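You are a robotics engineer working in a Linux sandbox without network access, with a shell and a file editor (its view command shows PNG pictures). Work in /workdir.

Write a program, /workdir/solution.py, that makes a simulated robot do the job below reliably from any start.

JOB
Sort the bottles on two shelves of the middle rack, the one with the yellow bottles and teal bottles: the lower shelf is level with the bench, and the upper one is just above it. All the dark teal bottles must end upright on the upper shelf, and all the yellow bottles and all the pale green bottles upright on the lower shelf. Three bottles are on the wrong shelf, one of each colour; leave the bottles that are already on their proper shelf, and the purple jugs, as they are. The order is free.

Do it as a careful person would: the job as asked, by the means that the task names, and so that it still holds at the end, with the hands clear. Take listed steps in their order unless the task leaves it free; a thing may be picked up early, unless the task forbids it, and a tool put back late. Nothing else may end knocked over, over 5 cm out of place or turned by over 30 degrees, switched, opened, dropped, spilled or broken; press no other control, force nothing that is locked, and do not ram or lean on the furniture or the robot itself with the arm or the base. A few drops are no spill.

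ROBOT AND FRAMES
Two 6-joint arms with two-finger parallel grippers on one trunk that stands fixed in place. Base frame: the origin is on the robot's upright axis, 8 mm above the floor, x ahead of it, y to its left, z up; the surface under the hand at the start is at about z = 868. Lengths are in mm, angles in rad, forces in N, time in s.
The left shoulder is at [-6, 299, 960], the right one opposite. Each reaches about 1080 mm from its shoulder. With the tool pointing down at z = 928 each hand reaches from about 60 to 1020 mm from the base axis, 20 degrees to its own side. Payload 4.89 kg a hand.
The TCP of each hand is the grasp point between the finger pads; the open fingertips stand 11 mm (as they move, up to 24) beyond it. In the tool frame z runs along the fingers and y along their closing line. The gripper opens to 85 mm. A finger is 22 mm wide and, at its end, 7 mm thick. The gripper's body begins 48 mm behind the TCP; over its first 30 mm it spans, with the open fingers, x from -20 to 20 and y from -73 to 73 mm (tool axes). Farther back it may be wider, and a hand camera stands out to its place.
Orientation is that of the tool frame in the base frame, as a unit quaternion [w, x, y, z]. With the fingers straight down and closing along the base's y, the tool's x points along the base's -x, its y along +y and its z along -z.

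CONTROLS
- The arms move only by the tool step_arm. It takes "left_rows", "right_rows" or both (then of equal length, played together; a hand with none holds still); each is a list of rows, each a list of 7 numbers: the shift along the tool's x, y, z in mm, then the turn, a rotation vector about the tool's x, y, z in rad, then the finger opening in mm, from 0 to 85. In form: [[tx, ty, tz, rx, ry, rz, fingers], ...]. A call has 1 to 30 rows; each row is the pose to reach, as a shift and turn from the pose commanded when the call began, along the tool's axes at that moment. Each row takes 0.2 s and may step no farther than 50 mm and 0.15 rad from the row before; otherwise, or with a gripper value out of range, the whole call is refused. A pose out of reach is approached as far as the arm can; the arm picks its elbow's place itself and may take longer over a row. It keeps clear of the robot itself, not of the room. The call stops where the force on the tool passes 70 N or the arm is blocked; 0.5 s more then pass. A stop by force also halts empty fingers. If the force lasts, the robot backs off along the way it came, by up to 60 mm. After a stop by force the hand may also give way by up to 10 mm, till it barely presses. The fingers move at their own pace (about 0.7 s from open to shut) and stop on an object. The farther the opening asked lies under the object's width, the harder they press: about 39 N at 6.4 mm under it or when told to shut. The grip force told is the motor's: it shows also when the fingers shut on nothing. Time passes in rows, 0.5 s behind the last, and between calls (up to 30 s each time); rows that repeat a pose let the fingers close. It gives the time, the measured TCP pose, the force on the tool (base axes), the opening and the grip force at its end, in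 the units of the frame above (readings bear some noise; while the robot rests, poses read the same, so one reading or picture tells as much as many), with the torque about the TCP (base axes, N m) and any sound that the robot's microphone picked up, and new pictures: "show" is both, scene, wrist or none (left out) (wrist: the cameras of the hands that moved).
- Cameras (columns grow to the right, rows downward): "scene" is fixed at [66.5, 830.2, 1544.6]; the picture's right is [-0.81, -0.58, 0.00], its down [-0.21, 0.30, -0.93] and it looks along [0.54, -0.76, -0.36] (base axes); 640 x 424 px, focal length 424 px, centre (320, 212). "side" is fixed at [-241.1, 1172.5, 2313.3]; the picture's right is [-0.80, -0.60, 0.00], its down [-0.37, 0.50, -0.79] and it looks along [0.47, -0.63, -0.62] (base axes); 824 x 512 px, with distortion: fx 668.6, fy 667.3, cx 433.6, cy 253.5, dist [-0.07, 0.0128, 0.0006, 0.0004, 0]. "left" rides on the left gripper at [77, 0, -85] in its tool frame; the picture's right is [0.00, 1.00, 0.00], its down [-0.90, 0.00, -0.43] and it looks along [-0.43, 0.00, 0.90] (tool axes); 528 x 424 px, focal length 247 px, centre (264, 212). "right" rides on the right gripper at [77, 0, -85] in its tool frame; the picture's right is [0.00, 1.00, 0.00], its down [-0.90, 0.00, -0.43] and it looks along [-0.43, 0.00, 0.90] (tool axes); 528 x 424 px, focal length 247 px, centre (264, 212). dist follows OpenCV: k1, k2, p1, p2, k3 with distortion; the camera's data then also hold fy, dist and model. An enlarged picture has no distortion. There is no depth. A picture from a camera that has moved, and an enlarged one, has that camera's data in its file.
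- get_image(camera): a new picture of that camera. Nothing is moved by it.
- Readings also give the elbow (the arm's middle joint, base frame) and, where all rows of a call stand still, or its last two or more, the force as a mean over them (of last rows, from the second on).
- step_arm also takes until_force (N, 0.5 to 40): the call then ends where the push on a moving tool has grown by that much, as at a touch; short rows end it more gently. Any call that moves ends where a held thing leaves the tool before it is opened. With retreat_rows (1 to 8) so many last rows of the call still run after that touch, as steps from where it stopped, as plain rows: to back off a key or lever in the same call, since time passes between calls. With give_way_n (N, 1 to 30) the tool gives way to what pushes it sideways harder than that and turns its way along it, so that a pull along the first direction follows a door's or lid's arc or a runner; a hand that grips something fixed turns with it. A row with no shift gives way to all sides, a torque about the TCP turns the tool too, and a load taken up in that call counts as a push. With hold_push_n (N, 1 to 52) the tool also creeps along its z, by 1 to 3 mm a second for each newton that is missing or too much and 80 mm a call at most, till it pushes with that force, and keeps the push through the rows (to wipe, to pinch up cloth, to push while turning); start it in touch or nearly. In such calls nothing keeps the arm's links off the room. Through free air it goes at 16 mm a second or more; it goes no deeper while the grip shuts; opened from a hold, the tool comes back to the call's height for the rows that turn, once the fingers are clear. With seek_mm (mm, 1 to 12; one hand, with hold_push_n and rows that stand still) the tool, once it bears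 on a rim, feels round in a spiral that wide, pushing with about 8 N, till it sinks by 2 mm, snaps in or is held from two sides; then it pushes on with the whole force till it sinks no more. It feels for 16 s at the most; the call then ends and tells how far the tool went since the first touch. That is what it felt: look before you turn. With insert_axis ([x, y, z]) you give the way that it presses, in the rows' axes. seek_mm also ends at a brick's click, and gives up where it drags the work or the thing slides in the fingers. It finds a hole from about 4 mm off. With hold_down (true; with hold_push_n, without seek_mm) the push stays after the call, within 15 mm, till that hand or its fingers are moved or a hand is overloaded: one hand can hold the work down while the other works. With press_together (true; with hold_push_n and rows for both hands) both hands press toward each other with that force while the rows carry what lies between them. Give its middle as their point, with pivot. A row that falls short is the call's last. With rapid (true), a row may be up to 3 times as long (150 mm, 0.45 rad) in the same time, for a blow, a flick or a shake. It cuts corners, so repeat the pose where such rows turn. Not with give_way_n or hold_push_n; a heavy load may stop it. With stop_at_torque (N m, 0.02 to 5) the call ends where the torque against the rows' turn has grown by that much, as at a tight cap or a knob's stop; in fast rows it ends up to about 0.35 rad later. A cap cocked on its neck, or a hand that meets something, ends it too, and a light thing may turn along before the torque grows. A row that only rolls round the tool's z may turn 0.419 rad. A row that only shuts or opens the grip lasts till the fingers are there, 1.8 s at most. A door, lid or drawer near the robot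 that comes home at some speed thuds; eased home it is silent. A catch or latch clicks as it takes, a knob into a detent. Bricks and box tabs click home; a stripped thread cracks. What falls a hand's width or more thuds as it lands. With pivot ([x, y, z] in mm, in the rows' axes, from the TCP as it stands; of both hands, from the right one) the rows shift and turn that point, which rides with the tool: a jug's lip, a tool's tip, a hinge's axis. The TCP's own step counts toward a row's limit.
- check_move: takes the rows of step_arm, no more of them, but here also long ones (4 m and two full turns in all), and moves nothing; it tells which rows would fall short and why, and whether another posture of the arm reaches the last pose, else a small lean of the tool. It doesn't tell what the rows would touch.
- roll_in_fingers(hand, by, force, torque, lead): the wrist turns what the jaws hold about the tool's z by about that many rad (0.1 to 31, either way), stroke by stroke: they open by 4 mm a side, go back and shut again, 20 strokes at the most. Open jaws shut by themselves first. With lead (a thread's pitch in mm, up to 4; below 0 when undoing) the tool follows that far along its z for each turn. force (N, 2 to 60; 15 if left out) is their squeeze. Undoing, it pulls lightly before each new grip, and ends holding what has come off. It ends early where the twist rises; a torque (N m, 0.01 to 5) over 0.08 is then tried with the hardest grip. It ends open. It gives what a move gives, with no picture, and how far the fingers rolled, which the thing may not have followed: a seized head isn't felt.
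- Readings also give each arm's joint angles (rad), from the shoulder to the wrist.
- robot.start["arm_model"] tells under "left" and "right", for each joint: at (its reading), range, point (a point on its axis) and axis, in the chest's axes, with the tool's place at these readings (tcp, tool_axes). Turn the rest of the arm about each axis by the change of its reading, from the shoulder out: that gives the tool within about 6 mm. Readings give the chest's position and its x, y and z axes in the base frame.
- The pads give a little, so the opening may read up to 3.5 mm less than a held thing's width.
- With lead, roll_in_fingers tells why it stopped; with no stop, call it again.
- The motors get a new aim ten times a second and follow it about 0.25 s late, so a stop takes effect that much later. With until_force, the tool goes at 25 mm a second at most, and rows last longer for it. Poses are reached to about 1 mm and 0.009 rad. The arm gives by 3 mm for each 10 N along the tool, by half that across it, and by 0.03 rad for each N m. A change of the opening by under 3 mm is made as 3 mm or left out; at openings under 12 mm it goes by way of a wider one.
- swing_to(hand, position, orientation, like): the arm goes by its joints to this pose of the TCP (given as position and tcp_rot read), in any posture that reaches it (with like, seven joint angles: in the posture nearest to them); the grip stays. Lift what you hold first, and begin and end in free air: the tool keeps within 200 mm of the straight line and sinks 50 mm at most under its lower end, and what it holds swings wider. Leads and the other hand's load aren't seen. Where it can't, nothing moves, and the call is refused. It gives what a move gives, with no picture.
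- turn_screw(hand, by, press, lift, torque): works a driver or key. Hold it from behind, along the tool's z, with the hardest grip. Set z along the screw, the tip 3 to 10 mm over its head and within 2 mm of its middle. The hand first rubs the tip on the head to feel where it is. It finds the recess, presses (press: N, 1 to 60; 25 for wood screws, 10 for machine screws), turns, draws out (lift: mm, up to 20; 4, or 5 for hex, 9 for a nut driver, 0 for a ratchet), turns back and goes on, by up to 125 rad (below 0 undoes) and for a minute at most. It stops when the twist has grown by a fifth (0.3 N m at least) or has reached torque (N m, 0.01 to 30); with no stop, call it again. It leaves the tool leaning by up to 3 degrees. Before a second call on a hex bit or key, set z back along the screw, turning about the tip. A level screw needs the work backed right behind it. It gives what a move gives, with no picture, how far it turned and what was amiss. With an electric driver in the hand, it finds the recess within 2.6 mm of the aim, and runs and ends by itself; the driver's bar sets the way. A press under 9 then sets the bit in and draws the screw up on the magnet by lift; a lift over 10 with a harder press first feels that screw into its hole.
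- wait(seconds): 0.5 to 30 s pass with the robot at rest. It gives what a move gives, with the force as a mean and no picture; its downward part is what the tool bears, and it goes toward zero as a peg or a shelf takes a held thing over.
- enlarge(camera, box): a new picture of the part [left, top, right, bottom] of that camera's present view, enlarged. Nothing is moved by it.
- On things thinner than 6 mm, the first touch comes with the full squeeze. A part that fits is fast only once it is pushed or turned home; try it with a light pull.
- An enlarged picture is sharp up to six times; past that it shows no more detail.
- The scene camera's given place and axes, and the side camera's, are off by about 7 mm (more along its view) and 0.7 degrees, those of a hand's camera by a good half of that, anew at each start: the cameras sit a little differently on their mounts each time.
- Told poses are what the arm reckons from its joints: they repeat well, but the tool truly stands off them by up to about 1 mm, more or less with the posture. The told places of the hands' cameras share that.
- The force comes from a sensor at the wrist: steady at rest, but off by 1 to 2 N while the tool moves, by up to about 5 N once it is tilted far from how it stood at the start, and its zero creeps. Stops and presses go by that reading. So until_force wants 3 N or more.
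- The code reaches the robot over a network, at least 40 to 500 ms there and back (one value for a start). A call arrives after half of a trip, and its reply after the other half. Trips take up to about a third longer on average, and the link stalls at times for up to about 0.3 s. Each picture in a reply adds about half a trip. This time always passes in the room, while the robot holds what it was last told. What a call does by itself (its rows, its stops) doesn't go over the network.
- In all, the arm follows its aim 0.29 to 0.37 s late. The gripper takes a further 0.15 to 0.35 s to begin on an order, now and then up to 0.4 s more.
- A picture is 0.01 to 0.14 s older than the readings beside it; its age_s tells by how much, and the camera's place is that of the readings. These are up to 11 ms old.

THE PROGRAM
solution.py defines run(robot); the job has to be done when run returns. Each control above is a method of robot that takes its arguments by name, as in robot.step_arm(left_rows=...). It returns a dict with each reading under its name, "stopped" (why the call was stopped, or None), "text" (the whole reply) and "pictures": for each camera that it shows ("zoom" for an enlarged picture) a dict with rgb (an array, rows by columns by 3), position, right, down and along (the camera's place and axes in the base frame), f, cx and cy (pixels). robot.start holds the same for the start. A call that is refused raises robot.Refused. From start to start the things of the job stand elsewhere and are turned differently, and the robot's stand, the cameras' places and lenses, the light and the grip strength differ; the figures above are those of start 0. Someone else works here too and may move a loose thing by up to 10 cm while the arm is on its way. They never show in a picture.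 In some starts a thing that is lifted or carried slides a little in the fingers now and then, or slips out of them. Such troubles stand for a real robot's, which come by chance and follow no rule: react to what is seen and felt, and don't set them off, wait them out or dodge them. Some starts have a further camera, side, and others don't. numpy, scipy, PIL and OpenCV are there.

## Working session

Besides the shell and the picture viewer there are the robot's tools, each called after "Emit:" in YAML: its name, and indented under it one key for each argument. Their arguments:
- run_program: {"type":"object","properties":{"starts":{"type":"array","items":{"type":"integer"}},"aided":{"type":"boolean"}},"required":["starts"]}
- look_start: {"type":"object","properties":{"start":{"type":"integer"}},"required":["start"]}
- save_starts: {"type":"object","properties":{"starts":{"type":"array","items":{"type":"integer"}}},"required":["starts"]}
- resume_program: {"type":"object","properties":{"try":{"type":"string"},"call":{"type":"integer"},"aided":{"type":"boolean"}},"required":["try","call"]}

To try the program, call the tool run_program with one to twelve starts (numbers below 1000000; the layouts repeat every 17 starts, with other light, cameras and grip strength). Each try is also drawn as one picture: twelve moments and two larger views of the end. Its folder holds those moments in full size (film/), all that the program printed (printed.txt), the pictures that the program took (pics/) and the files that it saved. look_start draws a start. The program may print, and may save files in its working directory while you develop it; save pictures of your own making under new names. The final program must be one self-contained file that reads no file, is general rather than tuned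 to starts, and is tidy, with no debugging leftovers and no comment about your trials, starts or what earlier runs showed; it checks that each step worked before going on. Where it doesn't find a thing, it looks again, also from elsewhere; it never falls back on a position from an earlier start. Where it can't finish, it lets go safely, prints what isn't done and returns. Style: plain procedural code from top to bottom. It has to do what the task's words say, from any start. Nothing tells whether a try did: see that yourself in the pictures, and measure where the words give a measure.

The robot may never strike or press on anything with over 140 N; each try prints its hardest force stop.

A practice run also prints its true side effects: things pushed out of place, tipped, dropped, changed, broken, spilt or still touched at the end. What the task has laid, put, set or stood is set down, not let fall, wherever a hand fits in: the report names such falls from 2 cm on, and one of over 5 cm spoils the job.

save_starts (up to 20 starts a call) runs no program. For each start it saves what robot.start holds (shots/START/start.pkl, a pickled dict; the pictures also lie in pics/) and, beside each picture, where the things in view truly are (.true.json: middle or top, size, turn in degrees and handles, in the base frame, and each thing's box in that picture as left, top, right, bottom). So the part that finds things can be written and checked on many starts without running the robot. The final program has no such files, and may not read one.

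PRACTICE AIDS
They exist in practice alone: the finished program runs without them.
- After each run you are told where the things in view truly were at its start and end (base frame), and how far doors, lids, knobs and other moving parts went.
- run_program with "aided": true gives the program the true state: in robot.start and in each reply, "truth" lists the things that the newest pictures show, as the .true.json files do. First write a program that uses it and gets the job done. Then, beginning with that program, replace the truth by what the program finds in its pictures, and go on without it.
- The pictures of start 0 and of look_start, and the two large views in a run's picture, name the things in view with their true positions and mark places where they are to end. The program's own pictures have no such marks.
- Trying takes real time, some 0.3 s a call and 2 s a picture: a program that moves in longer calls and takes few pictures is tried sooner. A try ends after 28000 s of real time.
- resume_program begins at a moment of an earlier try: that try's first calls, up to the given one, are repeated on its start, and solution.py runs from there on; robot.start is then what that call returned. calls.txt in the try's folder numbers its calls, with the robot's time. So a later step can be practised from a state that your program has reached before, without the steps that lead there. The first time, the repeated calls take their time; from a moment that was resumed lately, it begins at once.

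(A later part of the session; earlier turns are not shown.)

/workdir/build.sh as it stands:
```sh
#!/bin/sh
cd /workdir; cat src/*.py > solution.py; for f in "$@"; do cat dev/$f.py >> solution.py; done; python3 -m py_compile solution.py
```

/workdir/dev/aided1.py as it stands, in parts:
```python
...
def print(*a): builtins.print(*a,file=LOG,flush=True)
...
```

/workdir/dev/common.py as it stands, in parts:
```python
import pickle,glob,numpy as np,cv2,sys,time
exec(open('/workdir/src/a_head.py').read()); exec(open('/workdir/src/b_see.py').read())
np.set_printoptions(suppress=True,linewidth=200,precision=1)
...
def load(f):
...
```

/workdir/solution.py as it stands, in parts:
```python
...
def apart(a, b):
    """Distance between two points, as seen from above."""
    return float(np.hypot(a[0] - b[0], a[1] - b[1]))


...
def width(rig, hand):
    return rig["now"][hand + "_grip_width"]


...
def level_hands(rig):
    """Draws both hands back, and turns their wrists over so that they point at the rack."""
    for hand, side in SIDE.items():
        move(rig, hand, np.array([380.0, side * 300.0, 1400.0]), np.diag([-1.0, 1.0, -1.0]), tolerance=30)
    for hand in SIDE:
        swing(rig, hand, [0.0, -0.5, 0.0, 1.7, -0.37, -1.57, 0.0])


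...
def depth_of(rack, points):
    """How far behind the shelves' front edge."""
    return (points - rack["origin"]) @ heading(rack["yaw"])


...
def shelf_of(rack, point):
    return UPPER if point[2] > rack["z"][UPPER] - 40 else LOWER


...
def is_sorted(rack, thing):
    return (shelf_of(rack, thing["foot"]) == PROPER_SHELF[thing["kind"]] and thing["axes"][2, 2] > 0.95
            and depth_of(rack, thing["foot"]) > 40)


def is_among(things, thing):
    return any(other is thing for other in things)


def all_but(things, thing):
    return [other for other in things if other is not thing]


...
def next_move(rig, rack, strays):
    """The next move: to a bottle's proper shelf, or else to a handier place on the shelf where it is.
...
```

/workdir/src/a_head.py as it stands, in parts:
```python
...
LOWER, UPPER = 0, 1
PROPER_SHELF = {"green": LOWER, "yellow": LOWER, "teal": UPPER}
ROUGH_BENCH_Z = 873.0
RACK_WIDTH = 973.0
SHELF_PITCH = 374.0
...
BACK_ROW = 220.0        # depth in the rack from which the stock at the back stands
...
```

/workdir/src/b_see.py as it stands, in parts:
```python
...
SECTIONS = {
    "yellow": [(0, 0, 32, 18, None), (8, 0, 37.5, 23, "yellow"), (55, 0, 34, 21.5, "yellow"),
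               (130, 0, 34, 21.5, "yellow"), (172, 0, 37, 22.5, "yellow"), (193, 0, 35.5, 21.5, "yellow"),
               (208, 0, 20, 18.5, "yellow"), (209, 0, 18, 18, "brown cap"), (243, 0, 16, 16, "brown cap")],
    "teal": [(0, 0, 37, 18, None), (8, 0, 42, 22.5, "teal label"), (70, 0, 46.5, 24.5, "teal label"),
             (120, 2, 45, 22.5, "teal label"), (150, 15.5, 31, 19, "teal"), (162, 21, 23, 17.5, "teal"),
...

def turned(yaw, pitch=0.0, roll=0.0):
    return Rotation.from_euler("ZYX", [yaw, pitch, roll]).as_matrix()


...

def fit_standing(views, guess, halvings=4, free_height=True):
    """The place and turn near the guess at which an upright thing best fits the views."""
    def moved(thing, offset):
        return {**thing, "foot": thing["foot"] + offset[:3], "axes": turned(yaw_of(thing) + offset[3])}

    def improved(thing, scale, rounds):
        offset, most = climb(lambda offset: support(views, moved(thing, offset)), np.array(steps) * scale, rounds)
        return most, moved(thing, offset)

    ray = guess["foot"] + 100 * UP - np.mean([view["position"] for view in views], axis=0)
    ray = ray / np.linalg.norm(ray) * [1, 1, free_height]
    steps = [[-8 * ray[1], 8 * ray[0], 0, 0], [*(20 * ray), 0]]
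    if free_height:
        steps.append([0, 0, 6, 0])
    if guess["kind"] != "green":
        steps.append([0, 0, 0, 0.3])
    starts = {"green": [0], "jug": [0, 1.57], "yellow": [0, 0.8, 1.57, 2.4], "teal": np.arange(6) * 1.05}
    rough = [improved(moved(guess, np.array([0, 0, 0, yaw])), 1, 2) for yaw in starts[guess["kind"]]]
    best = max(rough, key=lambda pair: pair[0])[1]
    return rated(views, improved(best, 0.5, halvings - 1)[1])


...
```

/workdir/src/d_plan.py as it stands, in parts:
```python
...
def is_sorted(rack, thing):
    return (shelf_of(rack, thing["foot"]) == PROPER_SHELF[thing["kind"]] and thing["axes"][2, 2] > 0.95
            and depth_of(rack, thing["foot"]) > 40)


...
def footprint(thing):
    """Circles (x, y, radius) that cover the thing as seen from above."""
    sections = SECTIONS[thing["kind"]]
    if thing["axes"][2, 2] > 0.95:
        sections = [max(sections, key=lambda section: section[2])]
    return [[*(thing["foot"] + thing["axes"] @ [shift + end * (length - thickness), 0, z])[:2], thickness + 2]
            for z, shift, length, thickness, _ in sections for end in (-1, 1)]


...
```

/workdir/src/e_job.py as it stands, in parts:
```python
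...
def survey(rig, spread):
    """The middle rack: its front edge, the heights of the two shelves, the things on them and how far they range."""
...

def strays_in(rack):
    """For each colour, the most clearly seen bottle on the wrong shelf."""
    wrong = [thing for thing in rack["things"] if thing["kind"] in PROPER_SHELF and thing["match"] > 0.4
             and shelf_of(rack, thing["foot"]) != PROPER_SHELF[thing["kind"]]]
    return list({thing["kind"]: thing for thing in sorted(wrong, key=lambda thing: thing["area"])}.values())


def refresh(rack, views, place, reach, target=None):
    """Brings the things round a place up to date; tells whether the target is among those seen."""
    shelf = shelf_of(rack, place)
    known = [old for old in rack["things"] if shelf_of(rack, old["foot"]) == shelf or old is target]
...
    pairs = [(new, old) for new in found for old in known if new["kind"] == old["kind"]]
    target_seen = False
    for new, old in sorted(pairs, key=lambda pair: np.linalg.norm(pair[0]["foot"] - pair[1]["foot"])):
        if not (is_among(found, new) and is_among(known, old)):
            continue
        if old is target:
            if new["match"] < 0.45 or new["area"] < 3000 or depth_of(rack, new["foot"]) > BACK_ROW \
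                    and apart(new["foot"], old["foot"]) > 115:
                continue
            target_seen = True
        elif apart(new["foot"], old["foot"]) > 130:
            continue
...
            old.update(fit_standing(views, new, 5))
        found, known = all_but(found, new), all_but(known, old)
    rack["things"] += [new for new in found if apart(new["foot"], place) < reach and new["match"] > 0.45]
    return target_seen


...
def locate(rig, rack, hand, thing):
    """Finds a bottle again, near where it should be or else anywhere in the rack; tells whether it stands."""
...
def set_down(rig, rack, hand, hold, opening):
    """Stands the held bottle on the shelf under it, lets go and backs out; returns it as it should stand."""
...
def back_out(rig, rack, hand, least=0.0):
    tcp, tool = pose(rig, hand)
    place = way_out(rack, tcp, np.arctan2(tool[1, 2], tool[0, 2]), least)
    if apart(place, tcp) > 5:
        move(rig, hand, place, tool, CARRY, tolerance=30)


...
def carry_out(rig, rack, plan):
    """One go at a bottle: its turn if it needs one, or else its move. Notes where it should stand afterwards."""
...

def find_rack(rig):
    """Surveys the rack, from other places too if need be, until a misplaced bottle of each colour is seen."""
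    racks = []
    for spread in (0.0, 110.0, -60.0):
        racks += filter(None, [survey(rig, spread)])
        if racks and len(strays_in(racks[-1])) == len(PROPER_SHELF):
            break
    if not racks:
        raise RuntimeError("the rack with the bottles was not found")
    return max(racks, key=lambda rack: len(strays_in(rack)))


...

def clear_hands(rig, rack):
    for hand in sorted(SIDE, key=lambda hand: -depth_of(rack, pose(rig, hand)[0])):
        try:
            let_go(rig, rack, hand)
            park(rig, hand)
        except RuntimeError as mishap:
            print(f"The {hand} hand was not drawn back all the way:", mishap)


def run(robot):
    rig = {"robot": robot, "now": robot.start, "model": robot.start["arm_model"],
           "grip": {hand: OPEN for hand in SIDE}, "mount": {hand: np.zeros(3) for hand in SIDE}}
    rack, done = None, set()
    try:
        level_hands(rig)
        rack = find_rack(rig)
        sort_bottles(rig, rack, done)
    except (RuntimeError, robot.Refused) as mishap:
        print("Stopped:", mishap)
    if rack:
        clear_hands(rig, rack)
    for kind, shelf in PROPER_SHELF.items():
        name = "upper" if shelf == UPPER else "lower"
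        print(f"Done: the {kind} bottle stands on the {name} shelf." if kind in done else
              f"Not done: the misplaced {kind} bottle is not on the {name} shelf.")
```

Emit:
run_program:
  starts: [54,56,57,58]
  aided: true

```text
start 54: the program ran to its end; ended at 279 s after 157 calls; force stops 0; side effects: toilet tipped; bleach tipped; toilet was dropped, not set down; picture: runs/017_start54/film.png
truly, at the start (base frame, mm): bathroom cleaner bottle middle [799.0, -16.0, 1355.0], turned 37.0 degrees; centre rack third shelf top [904.0, -88.0, 868.0], turned -95.0 degrees; toilet cleaner bottle middle [816.0, 106.0, 961.0], turned -101.0 degrees; centre rack fourth shelf top [904.0, -88.0, 1242.0], turned -95.0 degrees; bleach bottle middle [806.0, -243.0, 1342.0], turned -138.0 degrees; price card middle [734.0, 146.0, 1574.0], turned -95.0 degrees; price card middle [683.0, -385.0, 1575.0], turned -95.0 degrees; toilet cleaner cap middle [793.0, 184.0, 1435.0], turned -98.0 degrees
truly, at the end (base frame, mm): bathroom cleaner bottle middle [799.0, -16.0, 1355.0], turned 37.0 degrees; centre rack third shelf top [904.0, -88.0, 868.0], turned -95.0 degrees; toilet cleaner bottle middle [811.0, -77.0, 892.0], turned -60.0 degrees; centre rack fourth shelf top [904.0, -88.0, 1242.0], turned -95.0 degrees; bleach bottle middle [862.0, -225.0, 903.0], turned -169.0 degrees; price card middle [674.0, -487.0, 1207.0], turned -95.0 degrees; floor cleaner jug middle [741.0, -422.0, 1363.0], turned -103.0 degrees; price card middle [683.0, -385.0, 1575.0], turned -95.0 degrees; floor cleaner cap middle [742.0, -416.0, 1481.0], turned -103.0 degrees; spray bottle trigger middle [571.0, -707.0, 1093.0], turned to -0.0 degrees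 (shut 0.0, open 20.0); lavender washing powder box middle [715.0, -436.0, 1705.0], turned -96.0 degrees; price card middle [748.0, 303.0, 1205.0], turned -95.0 degrees; toilet cleaner cap middle [815.0, 313.0, 1435.0], turned -99.0 degrees
truly, parts that move: spray bottle trigger turns from 0 (shut) to 20 (open) degrees: -0 at the start, -0 to -0 on the way, -0 at the end
Trying again: the teal bottle slipped out
The teal bottle is not to be seen standing anywhere.
The green bottle is not to be seen standing anywhere.
Not done: the misplaced green bottle is not on the lower shelf.
Not done: the misplaced yellow bottle is not on the lower shelf.
Not done: the misplaced teal bottle is not on the upper shelf.

start 56: the program ran to its end; ended at 260 s after 157 calls; force stops 0; side effects: bleach tipped; bleach was dropped, not set down; bleach bottle was let fall 46 cm into its place; picture: runs/017_start56/film.png
truly, at the start (base frame, mm): bathroom cleaner bottle middle [788.0, 78.0, 1357.0], turned -48.0 degrees; centre rack third shelf top [881.0, -14.0, 870.0], turned -88.0 degrees; toilet cleaner bottle middle [752.0, 159.0, 964.0], turned -155.0 degrees; centre rack fourth shelf top [881.0, -14.0, 1244.0], turned -88.0 degrees; bleach bottle middle [787.0, -181.0, 1345.0], turned -18.0 degrees; price card middle [681.0, 196.0, 1577.0], turned -88.0 degrees; toilet cleaner cap middle [735.0, 242.0, 1438.0], turned -91.0 degrees; price card middle [700.0, -337.0, 1578.0], turned -88.0 degrees; toilet cleaner bottle middle [735.0, 221.0, 1338.0], turned -91.0 degrees; bathroom cleaner cap middle [788.0, 78.0, 1470.0], turned -48.0 degrees; lemon washing powder box middle [720.0, 84.0, 1707.0], turned -89.0 degrees; lavender washing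 powder box middle [716.0, 237.0, 1707.0], turned -87.0 degrees; bleach cap middle [787.0, -181.0, 1440.0], turned -18.0 degrees; toilet cleaner cap middle [740.0, 372.0, 1438.0], turned -92.0 degrees
truly, at the end (base frame, mm): bathroom cleaner bottle middle [759.0, 8.0, 983.0], turned 4.0 degrees; centre rack third shelf top [881.0, -14.0, 870.0], turned -88.0 degrees; toilet cleaner bottle middle [759.0, 67.0, 1338.0], turned -178.0 degrees; centre rack fourth shelf top [881.0, -14.0, 1244.0], turned -88.0 degrees; bleach bottle middle [741.0, -104.0, 905.0], turned -58.0 degrees; price card middle [703.0, -439.0, 1209.0], turned -88.0 degrees; toilet cleaner cap middle [740.0, 372.0, 1438.0], turned -92.0 degrees; price card middle [676.0, 354.0, 1208.0], turned -88.0 degrees; toilet cleaner bottle middle [740.0, 352.0, 1338.0], turned -92.0 degrees; floor cleaner jug middle [762.0, -366.0, 1366.0], turned -96.0 degrees; price card middle [700.0, -337.0, 1578.0], turned -88.0 degrees; floor cleaner cap middle [762.0, -361.0, 1483.0], turned -96.0 degrees; spray bottle trigger middle [630.0, -671.0, 1095.0], turned to -0.0 degrees (shut 0.0, open 20.0); toilet cleaner cap middle [735.0, 242.0, 1438.0], turned -91.0 degrees; lavender washing powder box middle [709.0, 391.0, 1707.0], turned -88.0 degrees; toilet cleaner bottle middle [735.0, 221.0, 1338.0], turned -91.0 degrees
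truly, parts that move: spray bottle trigger turns from 0 (shut) to 20 (open) degrees: -0 at the start, -0 to -0 on the way, -0 at the end
Trying again: the green bottle slipped out
The green bottle is not to be seen standing anywhere.
Not done: the misplaced green bottle is not on the lower shelf.
Done: the yellow bottle stands on the lower shelf.
Done: the teal bottle stands on the upper shelf.

start 57: the program ran to its end; ended at 273 s after 153 calls; force stops 0; side effects: bleach tipped; sponge was pushed out of place; bleach was dropped, not set down; picture: runs/017_start57/film.png
truly, at the start (base frame, mm): bathroom cleaner bottle middle [725.0, 133.0, 1358.0], turned 146.0 degrees; centre rack third shelf top [888.0, 79.0, 871.0], turned -86.0 degrees; toilet cleaner bottle middle [757.0, 285.0, 964.0], turned 105.0 degrees; centre rack fourth shelf top [888.0, 79.0, 1245.0], turned -86.0 degrees; bleach bottle middle [746.0, -92.0, 1345.0], turned -164.0 degrees; price card middle [680.0, 280.0, 1577.0], turned -86.0 degrees; bleach cap middle [746.0, -92.0, 1440.0], turned -164.0 degrees; bathroom cleaner cap middle [725.0, 133.0, 1470.0], turned 146.0 degrees; price card middle [720.0, -251.0, 1578.0], turned -86.0 degrees; toilet cleaner cap middle [732.0, 328.0, 1438.0], turned -89.0 degrees; toilet cleaner bottle middle [733.0, 307.0, 1338.0], turned -89.0 degrees; floor cleaner cap middle [783.0, -273.0, 1484.0], turned -94.0 degrees; lemon washing powder box middle [746.0, -137.0, 1708.0], turned -85.0 degrees; lemon washing powder box middle [723.0, 170.0, 1708.0], turned -86.0 degrees
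truly, at the end (base frame, mm): bathroom cleaner bottle middle [764.0, 134.0, 984.0], turned -171.0 degrees; centre rack third shelf top [888.0, 79.0, 871.0], turned -86.0 degrees; toilet cleaner bottle middle [786.0, 166.0, 1338.0], turned -165.0 degrees; bleach bottle middle [627.0, 245.0, 906.0], turned 93.0 degrees; toilet cleaner cap middle [732.0, 459.0, 1438.0], turned -90.0 degrees; price card middle [668.0, 438.0, 1208.0], turned -86.0 degrees; toilet cleaner bottle middle [732.0, 438.0, 1338.0], turned -90.0 degrees; toilet cleaner cap middle [732.0, 328.0, 1438.0], turned -89.0 degrees; spray bottle trigger middle [663.0, -588.0, 1096.0], turned to -0.0 degrees (shut 0.0, open 20.0); toilet cleaner bottle middle [733.0, 307.0, 1338.0], turned -89.0 degrees; price card middle [727.0, -354.0, 1210.0], turned -86.0 degrees; price card middle [680.0, 280.0, 1577.0], turned -86.0 degrees; lavender washing powder box middle [700.0, 476.0, 1708.0], turned -86.0 degrees; bathroom cleaner cap middle [726.0, 453.0, 1096.0], turned -82.0 degrees; floor cleaner jug middle [783.0, -278.0, 1366.0], turned -94.0 degrees; price card middle [720.0, -251.0, 1578.0], turned -86.0 degrees
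truly, parts that move: spray bottle trigger turns from 0 (shut) to 20 (open) degrees: -0 at the start, -0 to -0 on the way, -0 at the end
Trying again: the green bottle slipped out
The green bottle is not to be seen standing anywhere.
Not done: the misplaced green bottle is not on the lower shelf.
Done: the yellow bottle stands on the lower shelf.
Done: the teal bottle stands on the upper shelf.

start 58: the program ran to its end; ended at 330 s after 157 calls; force stops 0; side effects: toilet tipped; toilet was dropped, not set down; picture: runs/017_start58/film.png
truly, at the start (base frame, mm): bathroom cleaner bottle middle [753.0, 89.0, 1355.0], turned -148.0 degrees; centre rack third shelf top [884.0, -26.0, 868.0], turned -89.0 degrees; toilet cleaner bottle middle [770.0, 140.0, 961.0], turned -82.0 degrees; centre rack fourth shelf top [884.0, -26.0, 1242.0], turned -89.0 degrees; bleach bottle middle [822.0, -183.0, 1342.0], turned 105.0 degrees; price card middle [688.0, 187.0, 1575.0], turned -89.0 degrees; toilet cleaner cap middle [743.0, 232.0, 1436.0], turned -92.0 degrees; bathroom cleaner cap middle [753.0, 89.0, 1467.0], turned -148.0 degrees; price card middle [697.0, -346.0, 1575.0], turned -89.0 degrees; toilet cleaner bottle middle [742.0, 211.0, 1335.0], turned -92.0 degrees; lemon washing powder box middle [729.0, -79.0, 1705.0], turned -89.0 degrees; lemon washing powder box middle [725.0, 75.0, 1705.0], turned -90.0 degrees; lavender washing powder box middle [724.0, 228.0, 1705.0], turned -88.0 degrees; lemon washing powder box middle [730.0, -233.0, 1705.0], turned -88.0 degrees; toilet cleaner cap middle [750.0, 362.0, 1436.0], turned -93.0 degrees
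truly, at the end (base frame, mm): bathroom cleaner bottle middle [764.0, -17.0, 981.0], turned -177.0 degrees; centre rack third shelf top [884.0, -26.0, 868.0], turned -89.0 degrees; toilet cleaner bottle middle [410.0, 255.0, 913.0], turned 71.0 degrees; centre rack fourth shelf top [884.0, -26.0, 1242.0], turned -89.0 degrees; bleach bottle middle [762.0, 118.0, 968.0], turned 99.0 degrees; price card middle [699.0, -448.0, 1207.0], turned -89.0 degrees; toilet cleaner cap middle [750.0, 362.0, 1436.0], turned -93.0 degrees; floor cleaner jug middle [758.0, -376.0, 1363.0], turned -97.0 degrees; price card middle [697.0, -346.0, 1575.0], turned -89.0 degrees; price card middle [686.0, 345.0, 1206.0], turned -89.0 degrees; floor cleaner cap middle [759.0, -371.0, 1481.0], turned -97.0 degrees; toilet cleaner bottle middle [749.0, 342.0, 1335.0], turned -93.0 degrees; spray bottle trigger middle [621.0, -678.0, 1093.0], turned to -0.0 degrees (shut 0.0, open 20.0); toilet cleaner cap middle [743.0, 232.0, 1436.0], turned -92.0 degrees; lavender washing powder box middle [720.0, 382.0, 1705.0], turned -89.0 degrees; lavender washing powder box middle [735.0, -393.0, 1705.0], turned -90.0 degrees
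truly, parts that move: spray bottle trigger turns from 0 (shut) to 20 (open) degrees: -0 at the start, -0 to -0 on the way, -0 at the end
Trying again: the teal bottle slipped out
The teal bottle is not to be seen standing anywhere.
Done: the green bottle stands on the lower shelf.
Done: the yellow bottle stands on the lower shelf.
Not done: the misplaced teal bottle is not on the upper shelf.
```

```bash
cd /workdir && grep -A30 FAULT runs/017_start54/log.txt | cut -c1-250; echo; grep -B3 -A8 FAULT runs/017_start57/log.txt | cut -c1-200; python3 - <<'EOF'
import pickle
for d,names in (('017_start57',('sponge','bleach bottle')),('017_start54',('toilet cleaner bottle','bleach bottle'))):
  last={}
  for x in pickle.load(open(f'runs/{d}/shots.pkl','rb')):
    for n in names:
        t=[t for t in x['truth'] if t['name']==n]
        if t and list(t[0]['centre'])!=last.get(n): last[n]=list(t[0]['centre']); print(d,round(x['t']),n,last[n])
EOF
```

```text
FAULT teal
SOUND heard: thud, thud, thud
176 let_go 614,19,1399   
180 look_closely False teal(744,6,1241 yaw 16 up 1.0 m 1.01)  TRUE 811,-77,865 yaw 120 tilt 91 
187 look_closely False teal(744,6,1241 yaw 16 up 1.0 m 1.01)  TRUE 811,-77,865 yaw 120 tilt 91 
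203 mount_error -3,1,3   
218 mount_error -0,2,-0   
218 next_move -   
227 look_closely False green(786,-78,869 yaw 0 up 1.0 m 0.82)  TRUE 862,-225,858 yaw 11 tilt 90 
233 look_closely False green(786,-78,869 yaw 0 up 1.0 m 0.82)  TRUE 862,-225,858 yaw 11 tilt 90 
249 mount_error -2,1,3   
263 mount_error -0,2,-0   
263 next_move -   
274 look_closely True yellow(800,-15,1241 yaw 37 up 1.0 m 0.90)  TRUE 799,-16,1242 yaw -143 tilt 0 
274 next_move -   
274 let_go 589,10,1392   
279 let_go 439,541,1400   

68 take hold(slid 0.00)  w 58.4 gf 41 Fz -2.9   TRUE 747,-91,1244 yaw 16 tilt 0 
70 check_hold -  w 58.4 gf 41 Fz -8.6 hold(slid 1.50)green(747,-92,1264 yaw 0 up 1.0 m 0.00)  TRUE 748,-91,1264 yaw 16 tilt 0 
73 check_hold -  w 58.4 gf 41 Fz -8.0 hold(slid 1.50)green(617,-102,1285 yaw 0 up 1.0 m 0.00)  TRUE 617,-100,1285 yaw 16 tilt 1 
FAULT green
SOUND heard: thud
80 let_go 616,-100,1401   
85 look_closely False green(731,-91,1245 yaw 0 up 1.0 m 0.81)  TRUE 605,297,867 yaw -67 tilt 90 
91 look_closely False green(731,-91,1245 yaw 0 up 1.0 m 0.81)  TRUE 605,297,867 yaw -67 tilt 90 
107 mount_error 6,-4,-10   
122 mount_error -4,-0,4   
122 next_move {worth:-29.78 thing:yellow(721,133,1246 yaw -29 up 1.0 m 0.89) hand:left grip:721,133,1366 pitch:0.00 yaw:-0.42 opening:70.39 turn:None spot:764,131,872 spot_yaw:0.18}   
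137 look_closely True yellow(723,133,1244 yaw 147 up 1.0 m 0.93)  TRUE 725,133,1245 yaw -34 tilt 0 
017_start57 21 bleach bottle [746.0, -92.0, 1345.0]
017_start57 27 sponge [632.0, -166.0, 887.0]
017_start57 70 bleach bottle [748.0, -91.0, 1365.0]
017_start57 73 bleach bottle [617.0, -100.0, 1386.0]
017_start57 82 bleach bottle [605.0, 297.0, 906.0]
017_start57 104 sponge [730.0, -51.0, 887.0]
017_start57 160 bleach bottle [612.0, 281.0, 906.0]
017_start57 225 bleach bottle [627.0, 256.0, 905.0]
017_start57 233 bleach bottle [627.0, 245.0, 906.0]
017_start54 20 toilet cleaner bottle [816.0, 106.0, 961.0]
017_start54 20 bleach bottle [806.0, -243.0, 1342.0]
017_start54 69 bleach bottle [807.0, -242.0, 1362.0]
017_start54 73 bleach bottle [605.0, -233.0, 1384.0]
017_start54 77 bleach bottle [588.0, -272.0, 1037.0]
017_start54 80 bleach bottle [621.0, -61.0, 1008.0]
017_start54 88 bleach bottle [786.0, -78.0, 985.0]
017_start54 96 bleach bottle [787.0, -78.0, 968.0]
017_start54 145 toilet cleaner bottle [823.0, 95.0, 961.0]
017_start54 160 toilet cleaner bottle [823.0, 96.0, 980.0]
017_start54 164 toilet cleaner bottle [634.0, 47.0, 1002.0]
017_start54 169 toilet cleaner bottle [617.0, 19.0, 1404.0]
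017_start54 177 toilet cleaner bottle [811.0, -77.0, 892.0]
017_start54 177 bleach bottle [862.0, -225.0, 903.0]
```

```bash
cd /workdir && python3 - <<'EOF'
p='src/e_job.py'; s=open(p).read()
a=s.index('def strays_in'); b=s.index('def refresh')
s=s[:a]+'''def strays_in(rack, kinds):
    """For each of these colours, the most clearly seen bottle on the wrong shelf."""
    wrong = [thing for thing in rack["things"] if thing["kind"] in kinds and thing["match"] > 0.4
             and shelf_of(rack, thing["foot"]) != PROPER_SHELF[thing["kind"]]]
    return list({thing["kind"]: thing for thing in sorted(wrong, key=lambda thing: thing["area"])}.values())


def find_rack(rig, kinds):
    """Surveys the rack, from other places too if need be, until a misplaced bottle of each colour is seen."""
    racks = []
    for spread in (0.0, 110.0, -60.0):
        racks += filter(None, [survey(rig, spread)])
        if racks and len(strays_in(racks[-1], kinds)) == len(kinds):
            break
    if not racks:
        raise RuntimeError("the rack with the bottles was not found")
    return max(racks, key=lambda rack: len(strays_in(rack, kinds)))


'''+s[b:]
a=s.index('def find_rack(rig):'); b=s.index('def clear_hands')
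s=s[:a]+'''# ---------------------------------------------------------------- the job

def sort_bottles(rig, rack, to_do):
    """Moves the strays one at a time. A colour is off the list while its bottle was last seen to stand right.

    A bottle is looked at before and after each go at it, and all of them once more after the last go.
    """
    strays, seen, hand = strays_in(rack, to_do), [], "right"
    for _ in range(40):
        plan = next_move(rig, rack, [thing for thing in strays if not is_sorted(rack, thing)])
        due = [thing for thing in ([plan["thing"]] if plan else strays) if not is_among(seen, thing)]
        if plan and not due:
            carry_out(rig, rack, plan)
            seen, due = [], [plan["thing"]]
        if not due:
            break
        thing, hand = due[0], plan["hand"] if plan else hand
        to_do.add(thing["kind"])
        if not locate(rig, rack, hand, thing):
            print(f"The {thing['kind']} bottle is not to be seen standing anywhere.")
            strays, rack["things"] = all_but(strays, thing), all_but(rack["things"], thing)
        elif is_sorted(rack, thing):
            to_do.remove(thing["kind"])
        seen.append(thing)


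'''+s[b:]
a=s.index('    rack, done = None')
s=s[:a]+'''    rack, to_do = None, set(PROPER_SHELF)
    try:
        level_hands(rig)
        for _ in range(2):
            if to_do:
                rack = find_rack(rig, to_do)
                sort_bottles(rig, rack, to_do)
    except (RuntimeError, robot.Refused) as mishap:
        print("Stopped:", mishap)
    if rack:
        clear_hands(rig, rack)
    for kind, shelf in PROPER_SHELF.items():
        name = "upper" if shelf == UPPER else "lower"
        if kind in to_do:
            print(f"Not done: the misplaced {kind} bottle does not stand on the {name} shelf.")
        else:
            print(f"Done: the {kind} bottle stands on the {name} shelf.")
'''
s=s.replace('''        if old is target:
            if new["match"] < 0.45 or new["area"] < 3000 or depth_of(rack, new["foot"]) > BACK_ROW \\
                    and apart(new["foot"], old["foot"]) > 115:
                continue
            target_seen = True
        elif apart(new["foot"], old["foot"]) > 130:
            continue
''','''        far = apart(new["foot"], old["foot"]) > 120
        if old is target:
            if new["match"] < 0.45 or new["area"] < 3000 or (far and depth_of(rack, new["foot"]) > BACK_ROW):
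                continue
            target_seen = True
        elif far:
            continue
''')
open(p,'w').write(s)
p='src/a_head.py'; s=open(p).read()
s=s.replace('''ROUGH_BENCH_Z = 873.0
''','''ROUGH_BENCH_Z = 873.0   # only to aim the first looks; the shelves' heights are measured from them
''')
open(p,'w').write(s)
EOF
./build.sh; awk 'length>120{print FILENAME": "FNR": "length}' solution.py; python3 -m pyflakes solution.py 2>&1 | head; wc -l solution.py; cat src/e_job.py
```

```text
python3.13: No module named pyflakes
995 solution.py


# ---------------------------------------------------------------- looking at the rack

def survey_views(rig, spread):
    """Views of both shelves from both hands, by shelf. Each camera's mount is gauged on the way."""
    views = {LOWER: [], UPPER: []}
    for hand, side in SIDE.items():
        make_way_for(rig, hand)
        set_grip(rig, hand, OPEN)
        rig["mount"][hand] = np.zeros(3)
        own = []
        for shelf, y in ((UPPER, 250), (UPPER, 60), (LOWER, 60), (LOWER, 230)):
            place = np.array([440 + spread / 2, side * (y + spread), ROUGH_BENCH_Z + shelf * SHELF_PITCH + 190])
            move(rig, hand, place, level(0.0), tolerance=60)
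            own.append(look(rig, hand))
            views[shelf].append(own[-1])
        tcp, tool = pose(rig, hand)
        rig["mount"][hand] = mount_error(own, tcp, tool)
        for view in own:
            view["position"] = view["position"] + tool @ rig["mount"][hand]
    return views


def survey(rig, spread):
    """The middle rack: its front edge, the heights of the two shelves, the things on them and how far they range."""
    views = survey_views(rig, spread)
    rows = [find_standing(views[shelf], ROUGH_BENCH_Z + shelf * SHELF_PITCH, (540, -800), (1300, 800))
            for shelf in (LOWER, UPPER)]
    if min(map(len, rows)) < 2:
        return None
    heights = [float(np.median([thing["foot"][2] for thing in row])) for row in rows]
    things = rows[LOWER] + rows[UPPER]
    middle = np.average([thing["foot"][1] for thing in things], weights=[thing["area"] for thing in things])
    things = [thing for thing in things if abs(thing["foot"][1] - middle) < 0.6 * RACK_WIDTH]
    x, yaw = find_front(views[LOWER] + views[UPPER], heights, things)
    rack = {"origin": np.array([x, 0.0, 0.0]), "yaw": yaw, "z": heights, "things": things}
    alongs = sorted(along_of(rack, thing["foot"]) for thing in things)
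    rack["span"] = (alongs[1], alongs[-2])
    return rack


def strays_in(rack, kinds):
    """For each of these colours, the most clearly seen bottle on the wrong shelf."""
    wrong = [thing for thing in rack["things"] if thing["kind"] in kinds and thing["match"] > 0.4
             and shelf_of(rack, thing["foot"]) != PROPER_SHELF[thing["kind"]]]
    return list({thing["kind"]: thing for thing in sorted(wrong, key=lambda thing: thing["area"])}.values())


def find_rack(rig, kinds):
    """Surveys the rack, from other places too if need be, until a misplaced bottle of each colour is seen."""
    racks = []
    for spread in (0.0, 110.0, -60.0):
        racks += filter(None, [survey(rig, spread)])
        if racks and len(strays_in(racks[-1], kinds)) == len(kinds):
            break
    if not racks:
        raise RuntimeError("the rack with the bottles was not found")
    return max(racks, key=lambda rack: len(strays_in(rack, kinds)))


def refresh(rack, views, place, reach, target=None):
    """Brings the things round a place up to date; tells whether the target is among those seen."""
    shelf = shelf_of(rack, place)
    known = [old for old in rack["things"] if shelf_of(rack, old["foot"]) == shelf or old is target]
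    found = find_standing(views, rack["z"][shelf], place[:2] - reach, place[:2] + reach)
    pairs = [(new, old) for new in found for old in known if new["kind"] == old["kind"]]
    target_seen = False
    for new, old in sorted(pairs, key=lambda pair: np.linalg.norm(pair[0]["foot"] - pair[1]["foot"])):
        if not (is_among(found, new) and is_among(known, old)):
            continue
        far = apart(new["foot"], old["foot"]) > 120
        if old is target:
            if new["match"] < 0.45 or new["area"] < 3000 or (far and depth_of(rack, new["foot"]) > BACK_ROW):
                continue
            target_seen = True
        elif far:
            continue
        if old is target or support(views, old) < 0.6 * support(views, new):
            old.update(fit_standing(views, new, 5))
        found, known = all_but(found, new), all_but(known, old)
    rack["things"] += [new for new in found if apart(new["foot"], place) < reach and new["match"] > 0.45]
    return target_seen


def within_reach(rig, hand, place, yaw):
    """The place, drawn toward the arm's own side until a level hand gets there."""
    places = np.linspace(place, [540.0, SIDE[hand] * 180.0, place[2]], 40)
    return places[np.minimum(wrist_frame(rig, hand, places, heading(yaw))[3], 25).argmax()]


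def look_closely(rig, rack, hand, thing, slants=(0.35, -0.35), distance=210.0):
    """Looks from several sides at where the bottle should stand; tells whether it was found there or nearby."""
    make_way_for(rig, hand)
    set_grip(rig, hand, OPEN)
    views = []
    for slant in slants:
        way = heading(rack["yaw"] - SIDE[hand] * slant)
        back = max(distance, (depth_of(rack, thing["foot"]) - OUTSIDE) / np.cos(slant))
        yaw = rack["yaw"] - SIDE[hand] * (slant + 0.1)
        place = within_reach(rig, hand, thing["foot"] - back * way + 150 * UP, yaw)
        move(rig, hand, place, level(yaw), tolerance=60)
        views.append(look(rig, hand))
    return refresh(rack, views, thing["foot"], distance, thing)


def locate(rig, rack, hand, thing):
    """Finds a bottle again, near where it should be or else anywhere in the rack; tells whether it stands."""
    if look_closely(rig, rack, hand, thing) or look_closely(rig, rack, hand, thing, (-0.5, 0.0, 0.5), 270.0):
        return True
    views = survey_views(rig, 30.0)
    for shelf in (LOWER, UPPER):
        if refresh(rack, views[shelf], rack_point(rack, 100, np.mean(rack["span"]), rack["z"][shelf]), 520, thing):
            return look_closely(rig, rack, hand, thing)
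    return False


def aim_error(rig, hand, thing, yaw):
    """Takes a look on the way in: how far the bottle stands beside its expected place, if it is still there."""
    def shifted(offset):
        return {**thing, "foot": thing["foot"] + turned(yaw) @ offset}

    view = look(rig, hand, [thing])
    offset = climb(lambda offset: support([view], shifted(offset)), [[0, 4, 0], [6, 0, 0]], 4)[0]
    slack = max(20, 0.12 * apart(pose(rig, hand)[0], thing["foot"]))
    if rated([view], shifted(offset))["match"] < 0.2 or abs(offset[0]) > slack or abs(offset[1]) > 10:
        raise RuntimeError(f"the {thing['kind']} bottle is not where it was")
    return turned(yaw) @ (offset * [0, 1, 0])


# ---------------------------------------------------------------- handling a bottle

def take(rig, rack, hand, thing, grip, yaw, pitch, opening):
    """Goes in with an eye on the bottle and shuts the fingers at the grip point; returns the hold."""
    tool = level(yaw, pitch)
    make_way_for(rig, hand)
    entry = way_out(rack, grip, yaw, 105)
    move(rig, hand, entry, tool)
    if apart(entry, grip) > 150:
        aim_error(rig, hand, thing, yaw)
        move(rig, hand, grip - 105 * heading(yaw), tool, CARRY)
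    error = aim_error(rig, hand, thing, yaw)
    grip, thing = grip + error, {**thing, "foot": thing["foot"] + error}
    set_grip(rig, hand, opening)
    if np.linalg.norm(error) > 2.5:
        move(rig, hand, grip - 90 * heading(yaw), tool, SLOW)
    move(rig, hand, grip, tool, SLOW)
    aim_error(rig, hand, thing, yaw)
    set_grip(rig, hand, SHUT)
    if not 26 < width(rig, hand) < 78:
        raise RuntimeError(f"the fingers did not shut on the {thing['kind']} bottle")
    if 38 < width(rig, hand) < 52:
        thing = {**thing, "axes": turned(wrapped(yaw - yaw_of(thing), np.pi)) @ thing["axes"]}
    tcp, tool = pose(rig, hand)
    return {"kind": thing["kind"], "foot": tool.T @ (thing["foot"] - tcp), "axes": tool.T @ thing["axes"], "slid": 0.0}


def held_thing(rig, hand, hold):
    tcp, tool = pose(rig, hand)
    return {"kind": hold["kind"], "foot": tcp + tool @ hold["foot"] - hold["slid"] * UP, "axes": tool @ hold["axes"]}


def check_hold(rig, hand, hold):
    """Makes sure that the bottle is still held and notes how far it has slid down in the fingers."""
    if not is_holding(rig, hand):
        raise RuntimeError(f"the {hold['kind']} bottle slipped out")
    trials = {slid: held_thing(rig, hand, {**hold, "slid": slid}) for slid in np.arange(0, 66, 1.5)}
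    view = look(rig, hand, [held_thing(rig, hand, hold)])
    slid = max(trials, key=lambda slid: support([view], trials[slid]))
    if rated([view], trials[slid])["match"] > 0.2:
        hold["slid"] = slid


def carry(rig, hand, hold, foot, tool, speed, **options):
    """Brings the held bottle's foot to a place."""
    move(rig, hand, foot - tool @ hold["foot"] + hold["slid"] * UP, tool, speed, **options)
    check_hold(rig, hand, hold)


def lower(rig, hand, gap):
    """Lowers the hand until what it holds rests on a surface that is about gap below; tells whether it does."""
    tcp, tool = pose(rig, hand)
    for force in (4.0, 5.0):
        touched = glide(rig, hand, tcp - (max(gap, 0) + 22) * UP, tool, 25.0, until_force=force)
        if touched and tcp[2] - pose(rig, hand)[0][2] > gap - 8:
            break
    return bool(touched)


def set_down(rig, rack, hand, hold, opening):
    """Stands the held bottle on the shelf under it, lets go and backs out; returns it as it should stand."""
    foot = held_thing(rig, hand, hold)["foot"]
    floor = rack["z"][shelf_of(rack, foot)]
    if not lower(rig, hand, foot[2] - floor):
        raise RuntimeError(f"no shelf was felt under the {hold['kind']} bottle")
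    thing = held_thing(rig, hand, hold)
    thing["foot"][2] = floor
    set_grip(rig, hand, min(max(opening, width(rig, hand) + 22), OPEN))
    back_out(rig, rack, hand, 110)
    return thing


def back_out(rig, rack, hand, least=0.0):
    tcp, tool = pose(rig, hand)
    place = way_out(rack, tcp, np.arctan2(tool[1, 2], tool[0, 2]), least)
    if apart(place, tcp) > 5:
        move(rig, hand, place, tool, CARRY, tolerance=30)


def turn_bottle(rig, rack, plan):
    """Turns a flat bottle on its spot, so that the fingers can then take it by its two faces."""
    hand, pitch = plan["hand"], plan["pitch"]
    hold = take(rig, rack, hand, plan["thing"], plan["grip"], plan["yaw"], pitch, plan["opening"])
    foot = held_thing(rig, hand, hold)["foot"] + 8 * UP
    for tool in (level(plan["yaw"], pitch), level(plan["spot_yaw"], pitch)):
        move(rig, hand, foot - tool @ hold["foot"], tool, CARRY)
    return set_down(rig, rack, hand, hold, plan["opening"])


def check_spot(rig, rack, plan, hold):
    """On the way, looks past the held bottle at its new place, which has to be free still."""
    hand, spot = plan["hand"], plan["spot"]
    grip = spot + GRIP_HEIGHT[hold["kind"]] * UP
    yaw = rack["yaw"] - 0.1 * SIDE[hand]
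    lookouts = [rack_point(rack, OUTSIDE - 15, along_of(rack, spot) + side * 185 + 30 * SIDE[hand], grip[2] + 70)
                for side in (1, -1)]
    lookouts = [place for place in lookouts if wrist_frame(rig, hand, place, level(yaw, plan["pitch"])[:, 2])[3] > 10
                and rack["span"][0] - 60 < along_of(rack, place) < rack["span"][1] + 60]
    if lookouts:
        place = min(lookouts, key=lambda lookout: apart(lookout, pose(rig, hand)[0]))
        move(rig, hand, place, level(yaw, plan["pitch"]), CARRY, tolerance=15)
        load = [held_thing(rig, hand, hold)]
        refresh(rack, [without(look(rig, hand, load), load, 25)], spot, 110)
    return np.isfinite(ease(rig, rack, all_but(rack["things"], plan["thing"]), hand, grip,
                            np.array([plan["spot_yaw"]]), plan["pitch"], plan["opening"], 48)[0, 0])


def move_bottle(rig, rack, plan):
    """Takes the bottle out of the rack and stands it on its new spot."""
    hand, pitch = plan["hand"], plan["pitch"]
    hold = take(rig, rack, hand, plan["thing"], plan["grip"], plan["yaw"], pitch, plan["opening"])
    foot = held_thing(rig, hand, hold)["foot"]
    tool = level(plan["yaw"], pitch)
    for _ in range(3):
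        if held_thing(rig, hand, hold)["foot"][2] < foot[2] + LIFT - 6:
            carry(rig, hand, hold, foot + LIFT * UP, tool, SLOW / 2)
    if hold["slid"] > LOOSE:
        return set_down(rig, rack, hand, hold, plan["opening"])
    carry(rig, hand, hold, way_out(rack, foot, plan["yaw"]) + 2 * LIFT * UP, tool, SLOW)
    go_on = hold["slid"] < LOOSE and check_spot(rig, rack, plan, hold)
    spot, yaw = (plan["spot"], plan["spot_yaw"]) if go_on else (foot, plan["yaw"])
    tool = level(yaw, pitch)
    for _ in range(3):
        carry(rig, hand, hold, way_out(rack, spot, yaw) + 2 * LIFT * UP, tool, CARRY, tolerance=8)
        if held_thing(rig, hand, hold)["foot"][2] > spot[2] + 1.5 * LIFT:
            break
    carry(rig, hand, hold, spot + 0.8 * LIFT * UP, tool, SLOW, tolerance=8, until_force=7.0)
    return set_down(rig, rack, hand, hold, plan["opening"])


def let_go(rig, rack, hand):
    """Puts down what the hand may hold, on the shelf or bench under it, and draws the hand out of the rack.

    Returns the place where the fingers opened.
    """
    tcp, tool = pose(rig, hand)
    was_shut = rig["grip"][hand] == SHUT
    if is_holding(rig, hand):
        shelf = shelf_of(rack, tcp)
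        if depth_of(rack, tcp) < 25 and tcp[2] > rack["z"][LOWER] + 230:
            shelf, tcp = LOWER, way_out(rack, tcp, np.arctan2(tool[1, 2], tool[0, 2]))
            glide(rig, hand, tcp, tool, SLOW)
        glide(rig, hand, np.r_[tcp[:2], rack["z"][shelf] + 75], tool, 50.0, until_force=5.0)
        tcp = pose(rig, hand)[0]
    if was_shut:
        set_grip(rig, hand, OPEN)
    back_out(rig, rack, hand, 110 * was_shut)
    return tcp


def carry_out(rig, rack, plan):
    """One go at a bottle: its turn if it needs one, or else its move. Notes where it should stand afterwards."""
    thing = plan["thing"]
    action, step = (turn_bottle, plan["turn"]) if plan["turn"] else (move_bottle, plan)
    try:
        thing.update(action(rig, rack, step))
    except RuntimeError as mishap:
        print("Trying again:", mishap)
        was_taken = rig["grip"][step["hand"]] == SHUT
        tcp = let_go(rig, rack, step["hand"])
        if was_taken:
            z = rack["z"][shelf_of(rack, tcp)]
            thing["foot"] = rack_point(rack, max(depth_of(rack, tcp), 20), along_of(rack, tcp), z)


# ---------------------------------------------------------------- the job

def sort_bottles(rig, rack, to_do):
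    """Moves the strays one at a time. A colour is off the list while its bottle was last seen to stand right.

    A bottle is looked at before and after each go at it, and all of them once more after the last go.
    """
    strays, seen, hand = strays_in(rack, to_do), [], "right"
    for _ in range(40):
        plan = next_move(rig, rack, [thing for thing in strays if not is_sorted(rack, thing)])
        due = [thing for thing in ([plan["thing"]] if plan else strays) if not is_among(seen, thing)]
        if plan and not due:
            carry_out(rig, rack, plan)
            seen, due = [], [plan["thing"]]
        if not due:
            break
        thing, hand = due[0], plan["hand"] if plan else hand
        to_do.add(thing["kind"])
        if not locate(rig, rack, hand, thing):
            print(f"The {thing['kind']} bottle is not to be seen standing anywhere.")
            strays, rack["things"] = all_but(strays, thing), all_but(rack["things"], thing)
        elif is_sorted(rack, thing):
            to_do.remove(thing["kind"])
        seen.append(thing)


def clear_hands(rig, rack):
    for hand in sorted(SIDE, key=lambda hand: -depth_of(rack, pose(rig, hand)[0])):
        try:
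            let_go(rig, rack, hand)
            park(rig, hand)
        except RuntimeError as mishap:
            print(f"The {hand} hand was not drawn back all the way:", mishap)


def run(robot):
    rig = {"robot": robot, "now": robot.start, "model": robot.start["arm_model"],
           "grip": {hand: OPEN for hand in SIDE}, "mount": {hand: np.zeros(3) for hand in SIDE}}
    rack, to_do = None, set(PROPER_SHELF)
    try:
        level_hands(rig)
        for _ in range(2):
            if to_do:
                rack = find_rack(rig, to_do)
                sort_bottles(rig, rack, to_do)
    except (RuntimeError, robot.Refused) as mishap:
        print("Stopped:", mishap)
    if rack:
        clear_hands(rig, rack)
    for kind, shelf in PROPER_SHELF.items():
        name = "upper" if shelf == UPPER else "lower"
        if kind in to_do:
            print(f"Not done: the misplaced {kind} bottle does not stand on the {name} shelf.")
        else:
            print(f"Done: the {kind} bottle stands on the {name} shelf.")
```

```bash
cd /workdir && python3 - <<'EOF'
p='src/e_job.py'; s=open(p).read()
s=s.replace('''    if 38 < width(rig, hand) < 52:
''','''    if 38 < width(rig, hand) < 52:      # held by its two faces, so it is square to the fingers now
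''')
s=s.replace('''    """Lowers the hand until what it holds rests on a surface that is about gap below; tells whether it does."""
''','''    """Lowers the hand until what it holds rests on a surface that is about gap below; tells whether it does.

    A touch that comes too early is felt for once more.
    """
''')
s=s.replace('''    """Takes the bottle out of the rack and stands it on its new spot."""
''','''    """Takes the bottle out of the rack and stands it on its new spot.

    It goes back to where it stood if it has slid too far in the fingers, or if the spot is no longer free.
    """
''')
s=s.replace('''def back_out(rig, rack, hand, least=0.0):
''','''def back_out(rig, rack, hand, least):
    """Draws the hand straight back out of the rack, and at least this far."""
''')
a=s.index('def back_out'); b=s.index('def turn_bottle'); f=s[a:b]; s=s[:a]+s[b:]; s=s.replace('def set_down(',f+'def set_down(')
s=s.replace('''def clear_hands(rig, rack):
''','''def clear_hands(rig, rack):
    """Empties both hands and parks them away from the rack, the nearer one first."""
''')
open(p,'w').write(s)
p='src/b_see.py'; s=open(p).read()
s=s.replace('def fit_standing(views, guess, halvings=4, free_height=True):','def fit_standing(views, guess, halvings):')
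s=s.replace('''    ray = ray / np.linalg.norm(ray) * [1, 1, free_height]
    steps = [[-8 * ray[1], 8 * ray[0], 0, 0], [*(20 * ray), 0]]
    if free_height:
        steps.append([0, 0, 6, 0])
''','''    ray = ray / np.linalg.norm(ray)
    steps = [[-8 * ray[1], 8 * ray[0], 0, 0], [*(20 * ray), 0], [0, 0, 6, 0]]
''')
s=s.replace('''def turned(yaw, pitch=0.0, roll=0.0):
    return Rotation.from_euler("ZYX", [yaw, pitch, roll]).as_matrix()''','''def turned(yaw, pitch=0.0):
    return Rotation.from_euler("ZY", [yaw, pitch]).as_matrix()''')
open(p,'w').write(s)
p='src/d_plan.py'; s=open(p).read()
s=s.replace('''    return (shelf_of(rack, thing["foot"]) == PROPER_SHELF[thing["kind"]] and thing["axes"][2, 2] > 0.95
            and depth_of(rack, thing["foot"]) > 40)''','''    """Whether the bottle stands on its proper shelf, well behind the edge."""
    return shelf_of(rack, thing["foot"]) == PROPER_SHELF[thing["kind"]] and depth_of(rack, thing["foot"]) > 40''')
s=s.replace('''    sections = SECTIONS[thing["kind"]]
    if thing["axes"][2, 2] > 0.95:
        sections = [max(sections, key=lambda section: section[2])]
    return [[*(thing["foot"] + thing["axes"] @ [shift + end * (length - thickness), 0, z])[:2], thickness + 2]
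            for z, shift, length, thickness, _ in sections for end in (-1, 1)]''','''    _, shift, length, thickness, _ = max(SECTIONS[thing["kind"]], key=lambda section: section[2])
    return [[*(thing["foot"] + thing["axes"] @ [shift + end * (length - thickness), 0, 0])[:2], thickness + 2]
            for end in (-1, 1)]''')
open(p,'w').write(s)
EOF
./build.sh; awk 'length>120{print FILENAME": "FNR": "length}' solution.py; python3 - <<'EOF'
import ast,re
s=open('/workdir/solution.py').read(); t=ast.parse(s)
for n in t.body:
    names=[n.name] if isinstance(n,ast.FunctionDef) else [x.id for tg in getattr(n,'targets',[]) for x in ast.walk(tg) if isinstance(x,ast.Name)]
    for k in names:
        if len(re.findall(r'\b'+k+r'\b',s))<2: print('unused',k)
print(re.findall(r'open\(|pickle|truth|import \w+',s))
EOF
```

```text
unused run
['import cv2', 'import numpy', 'import Rotation']
```

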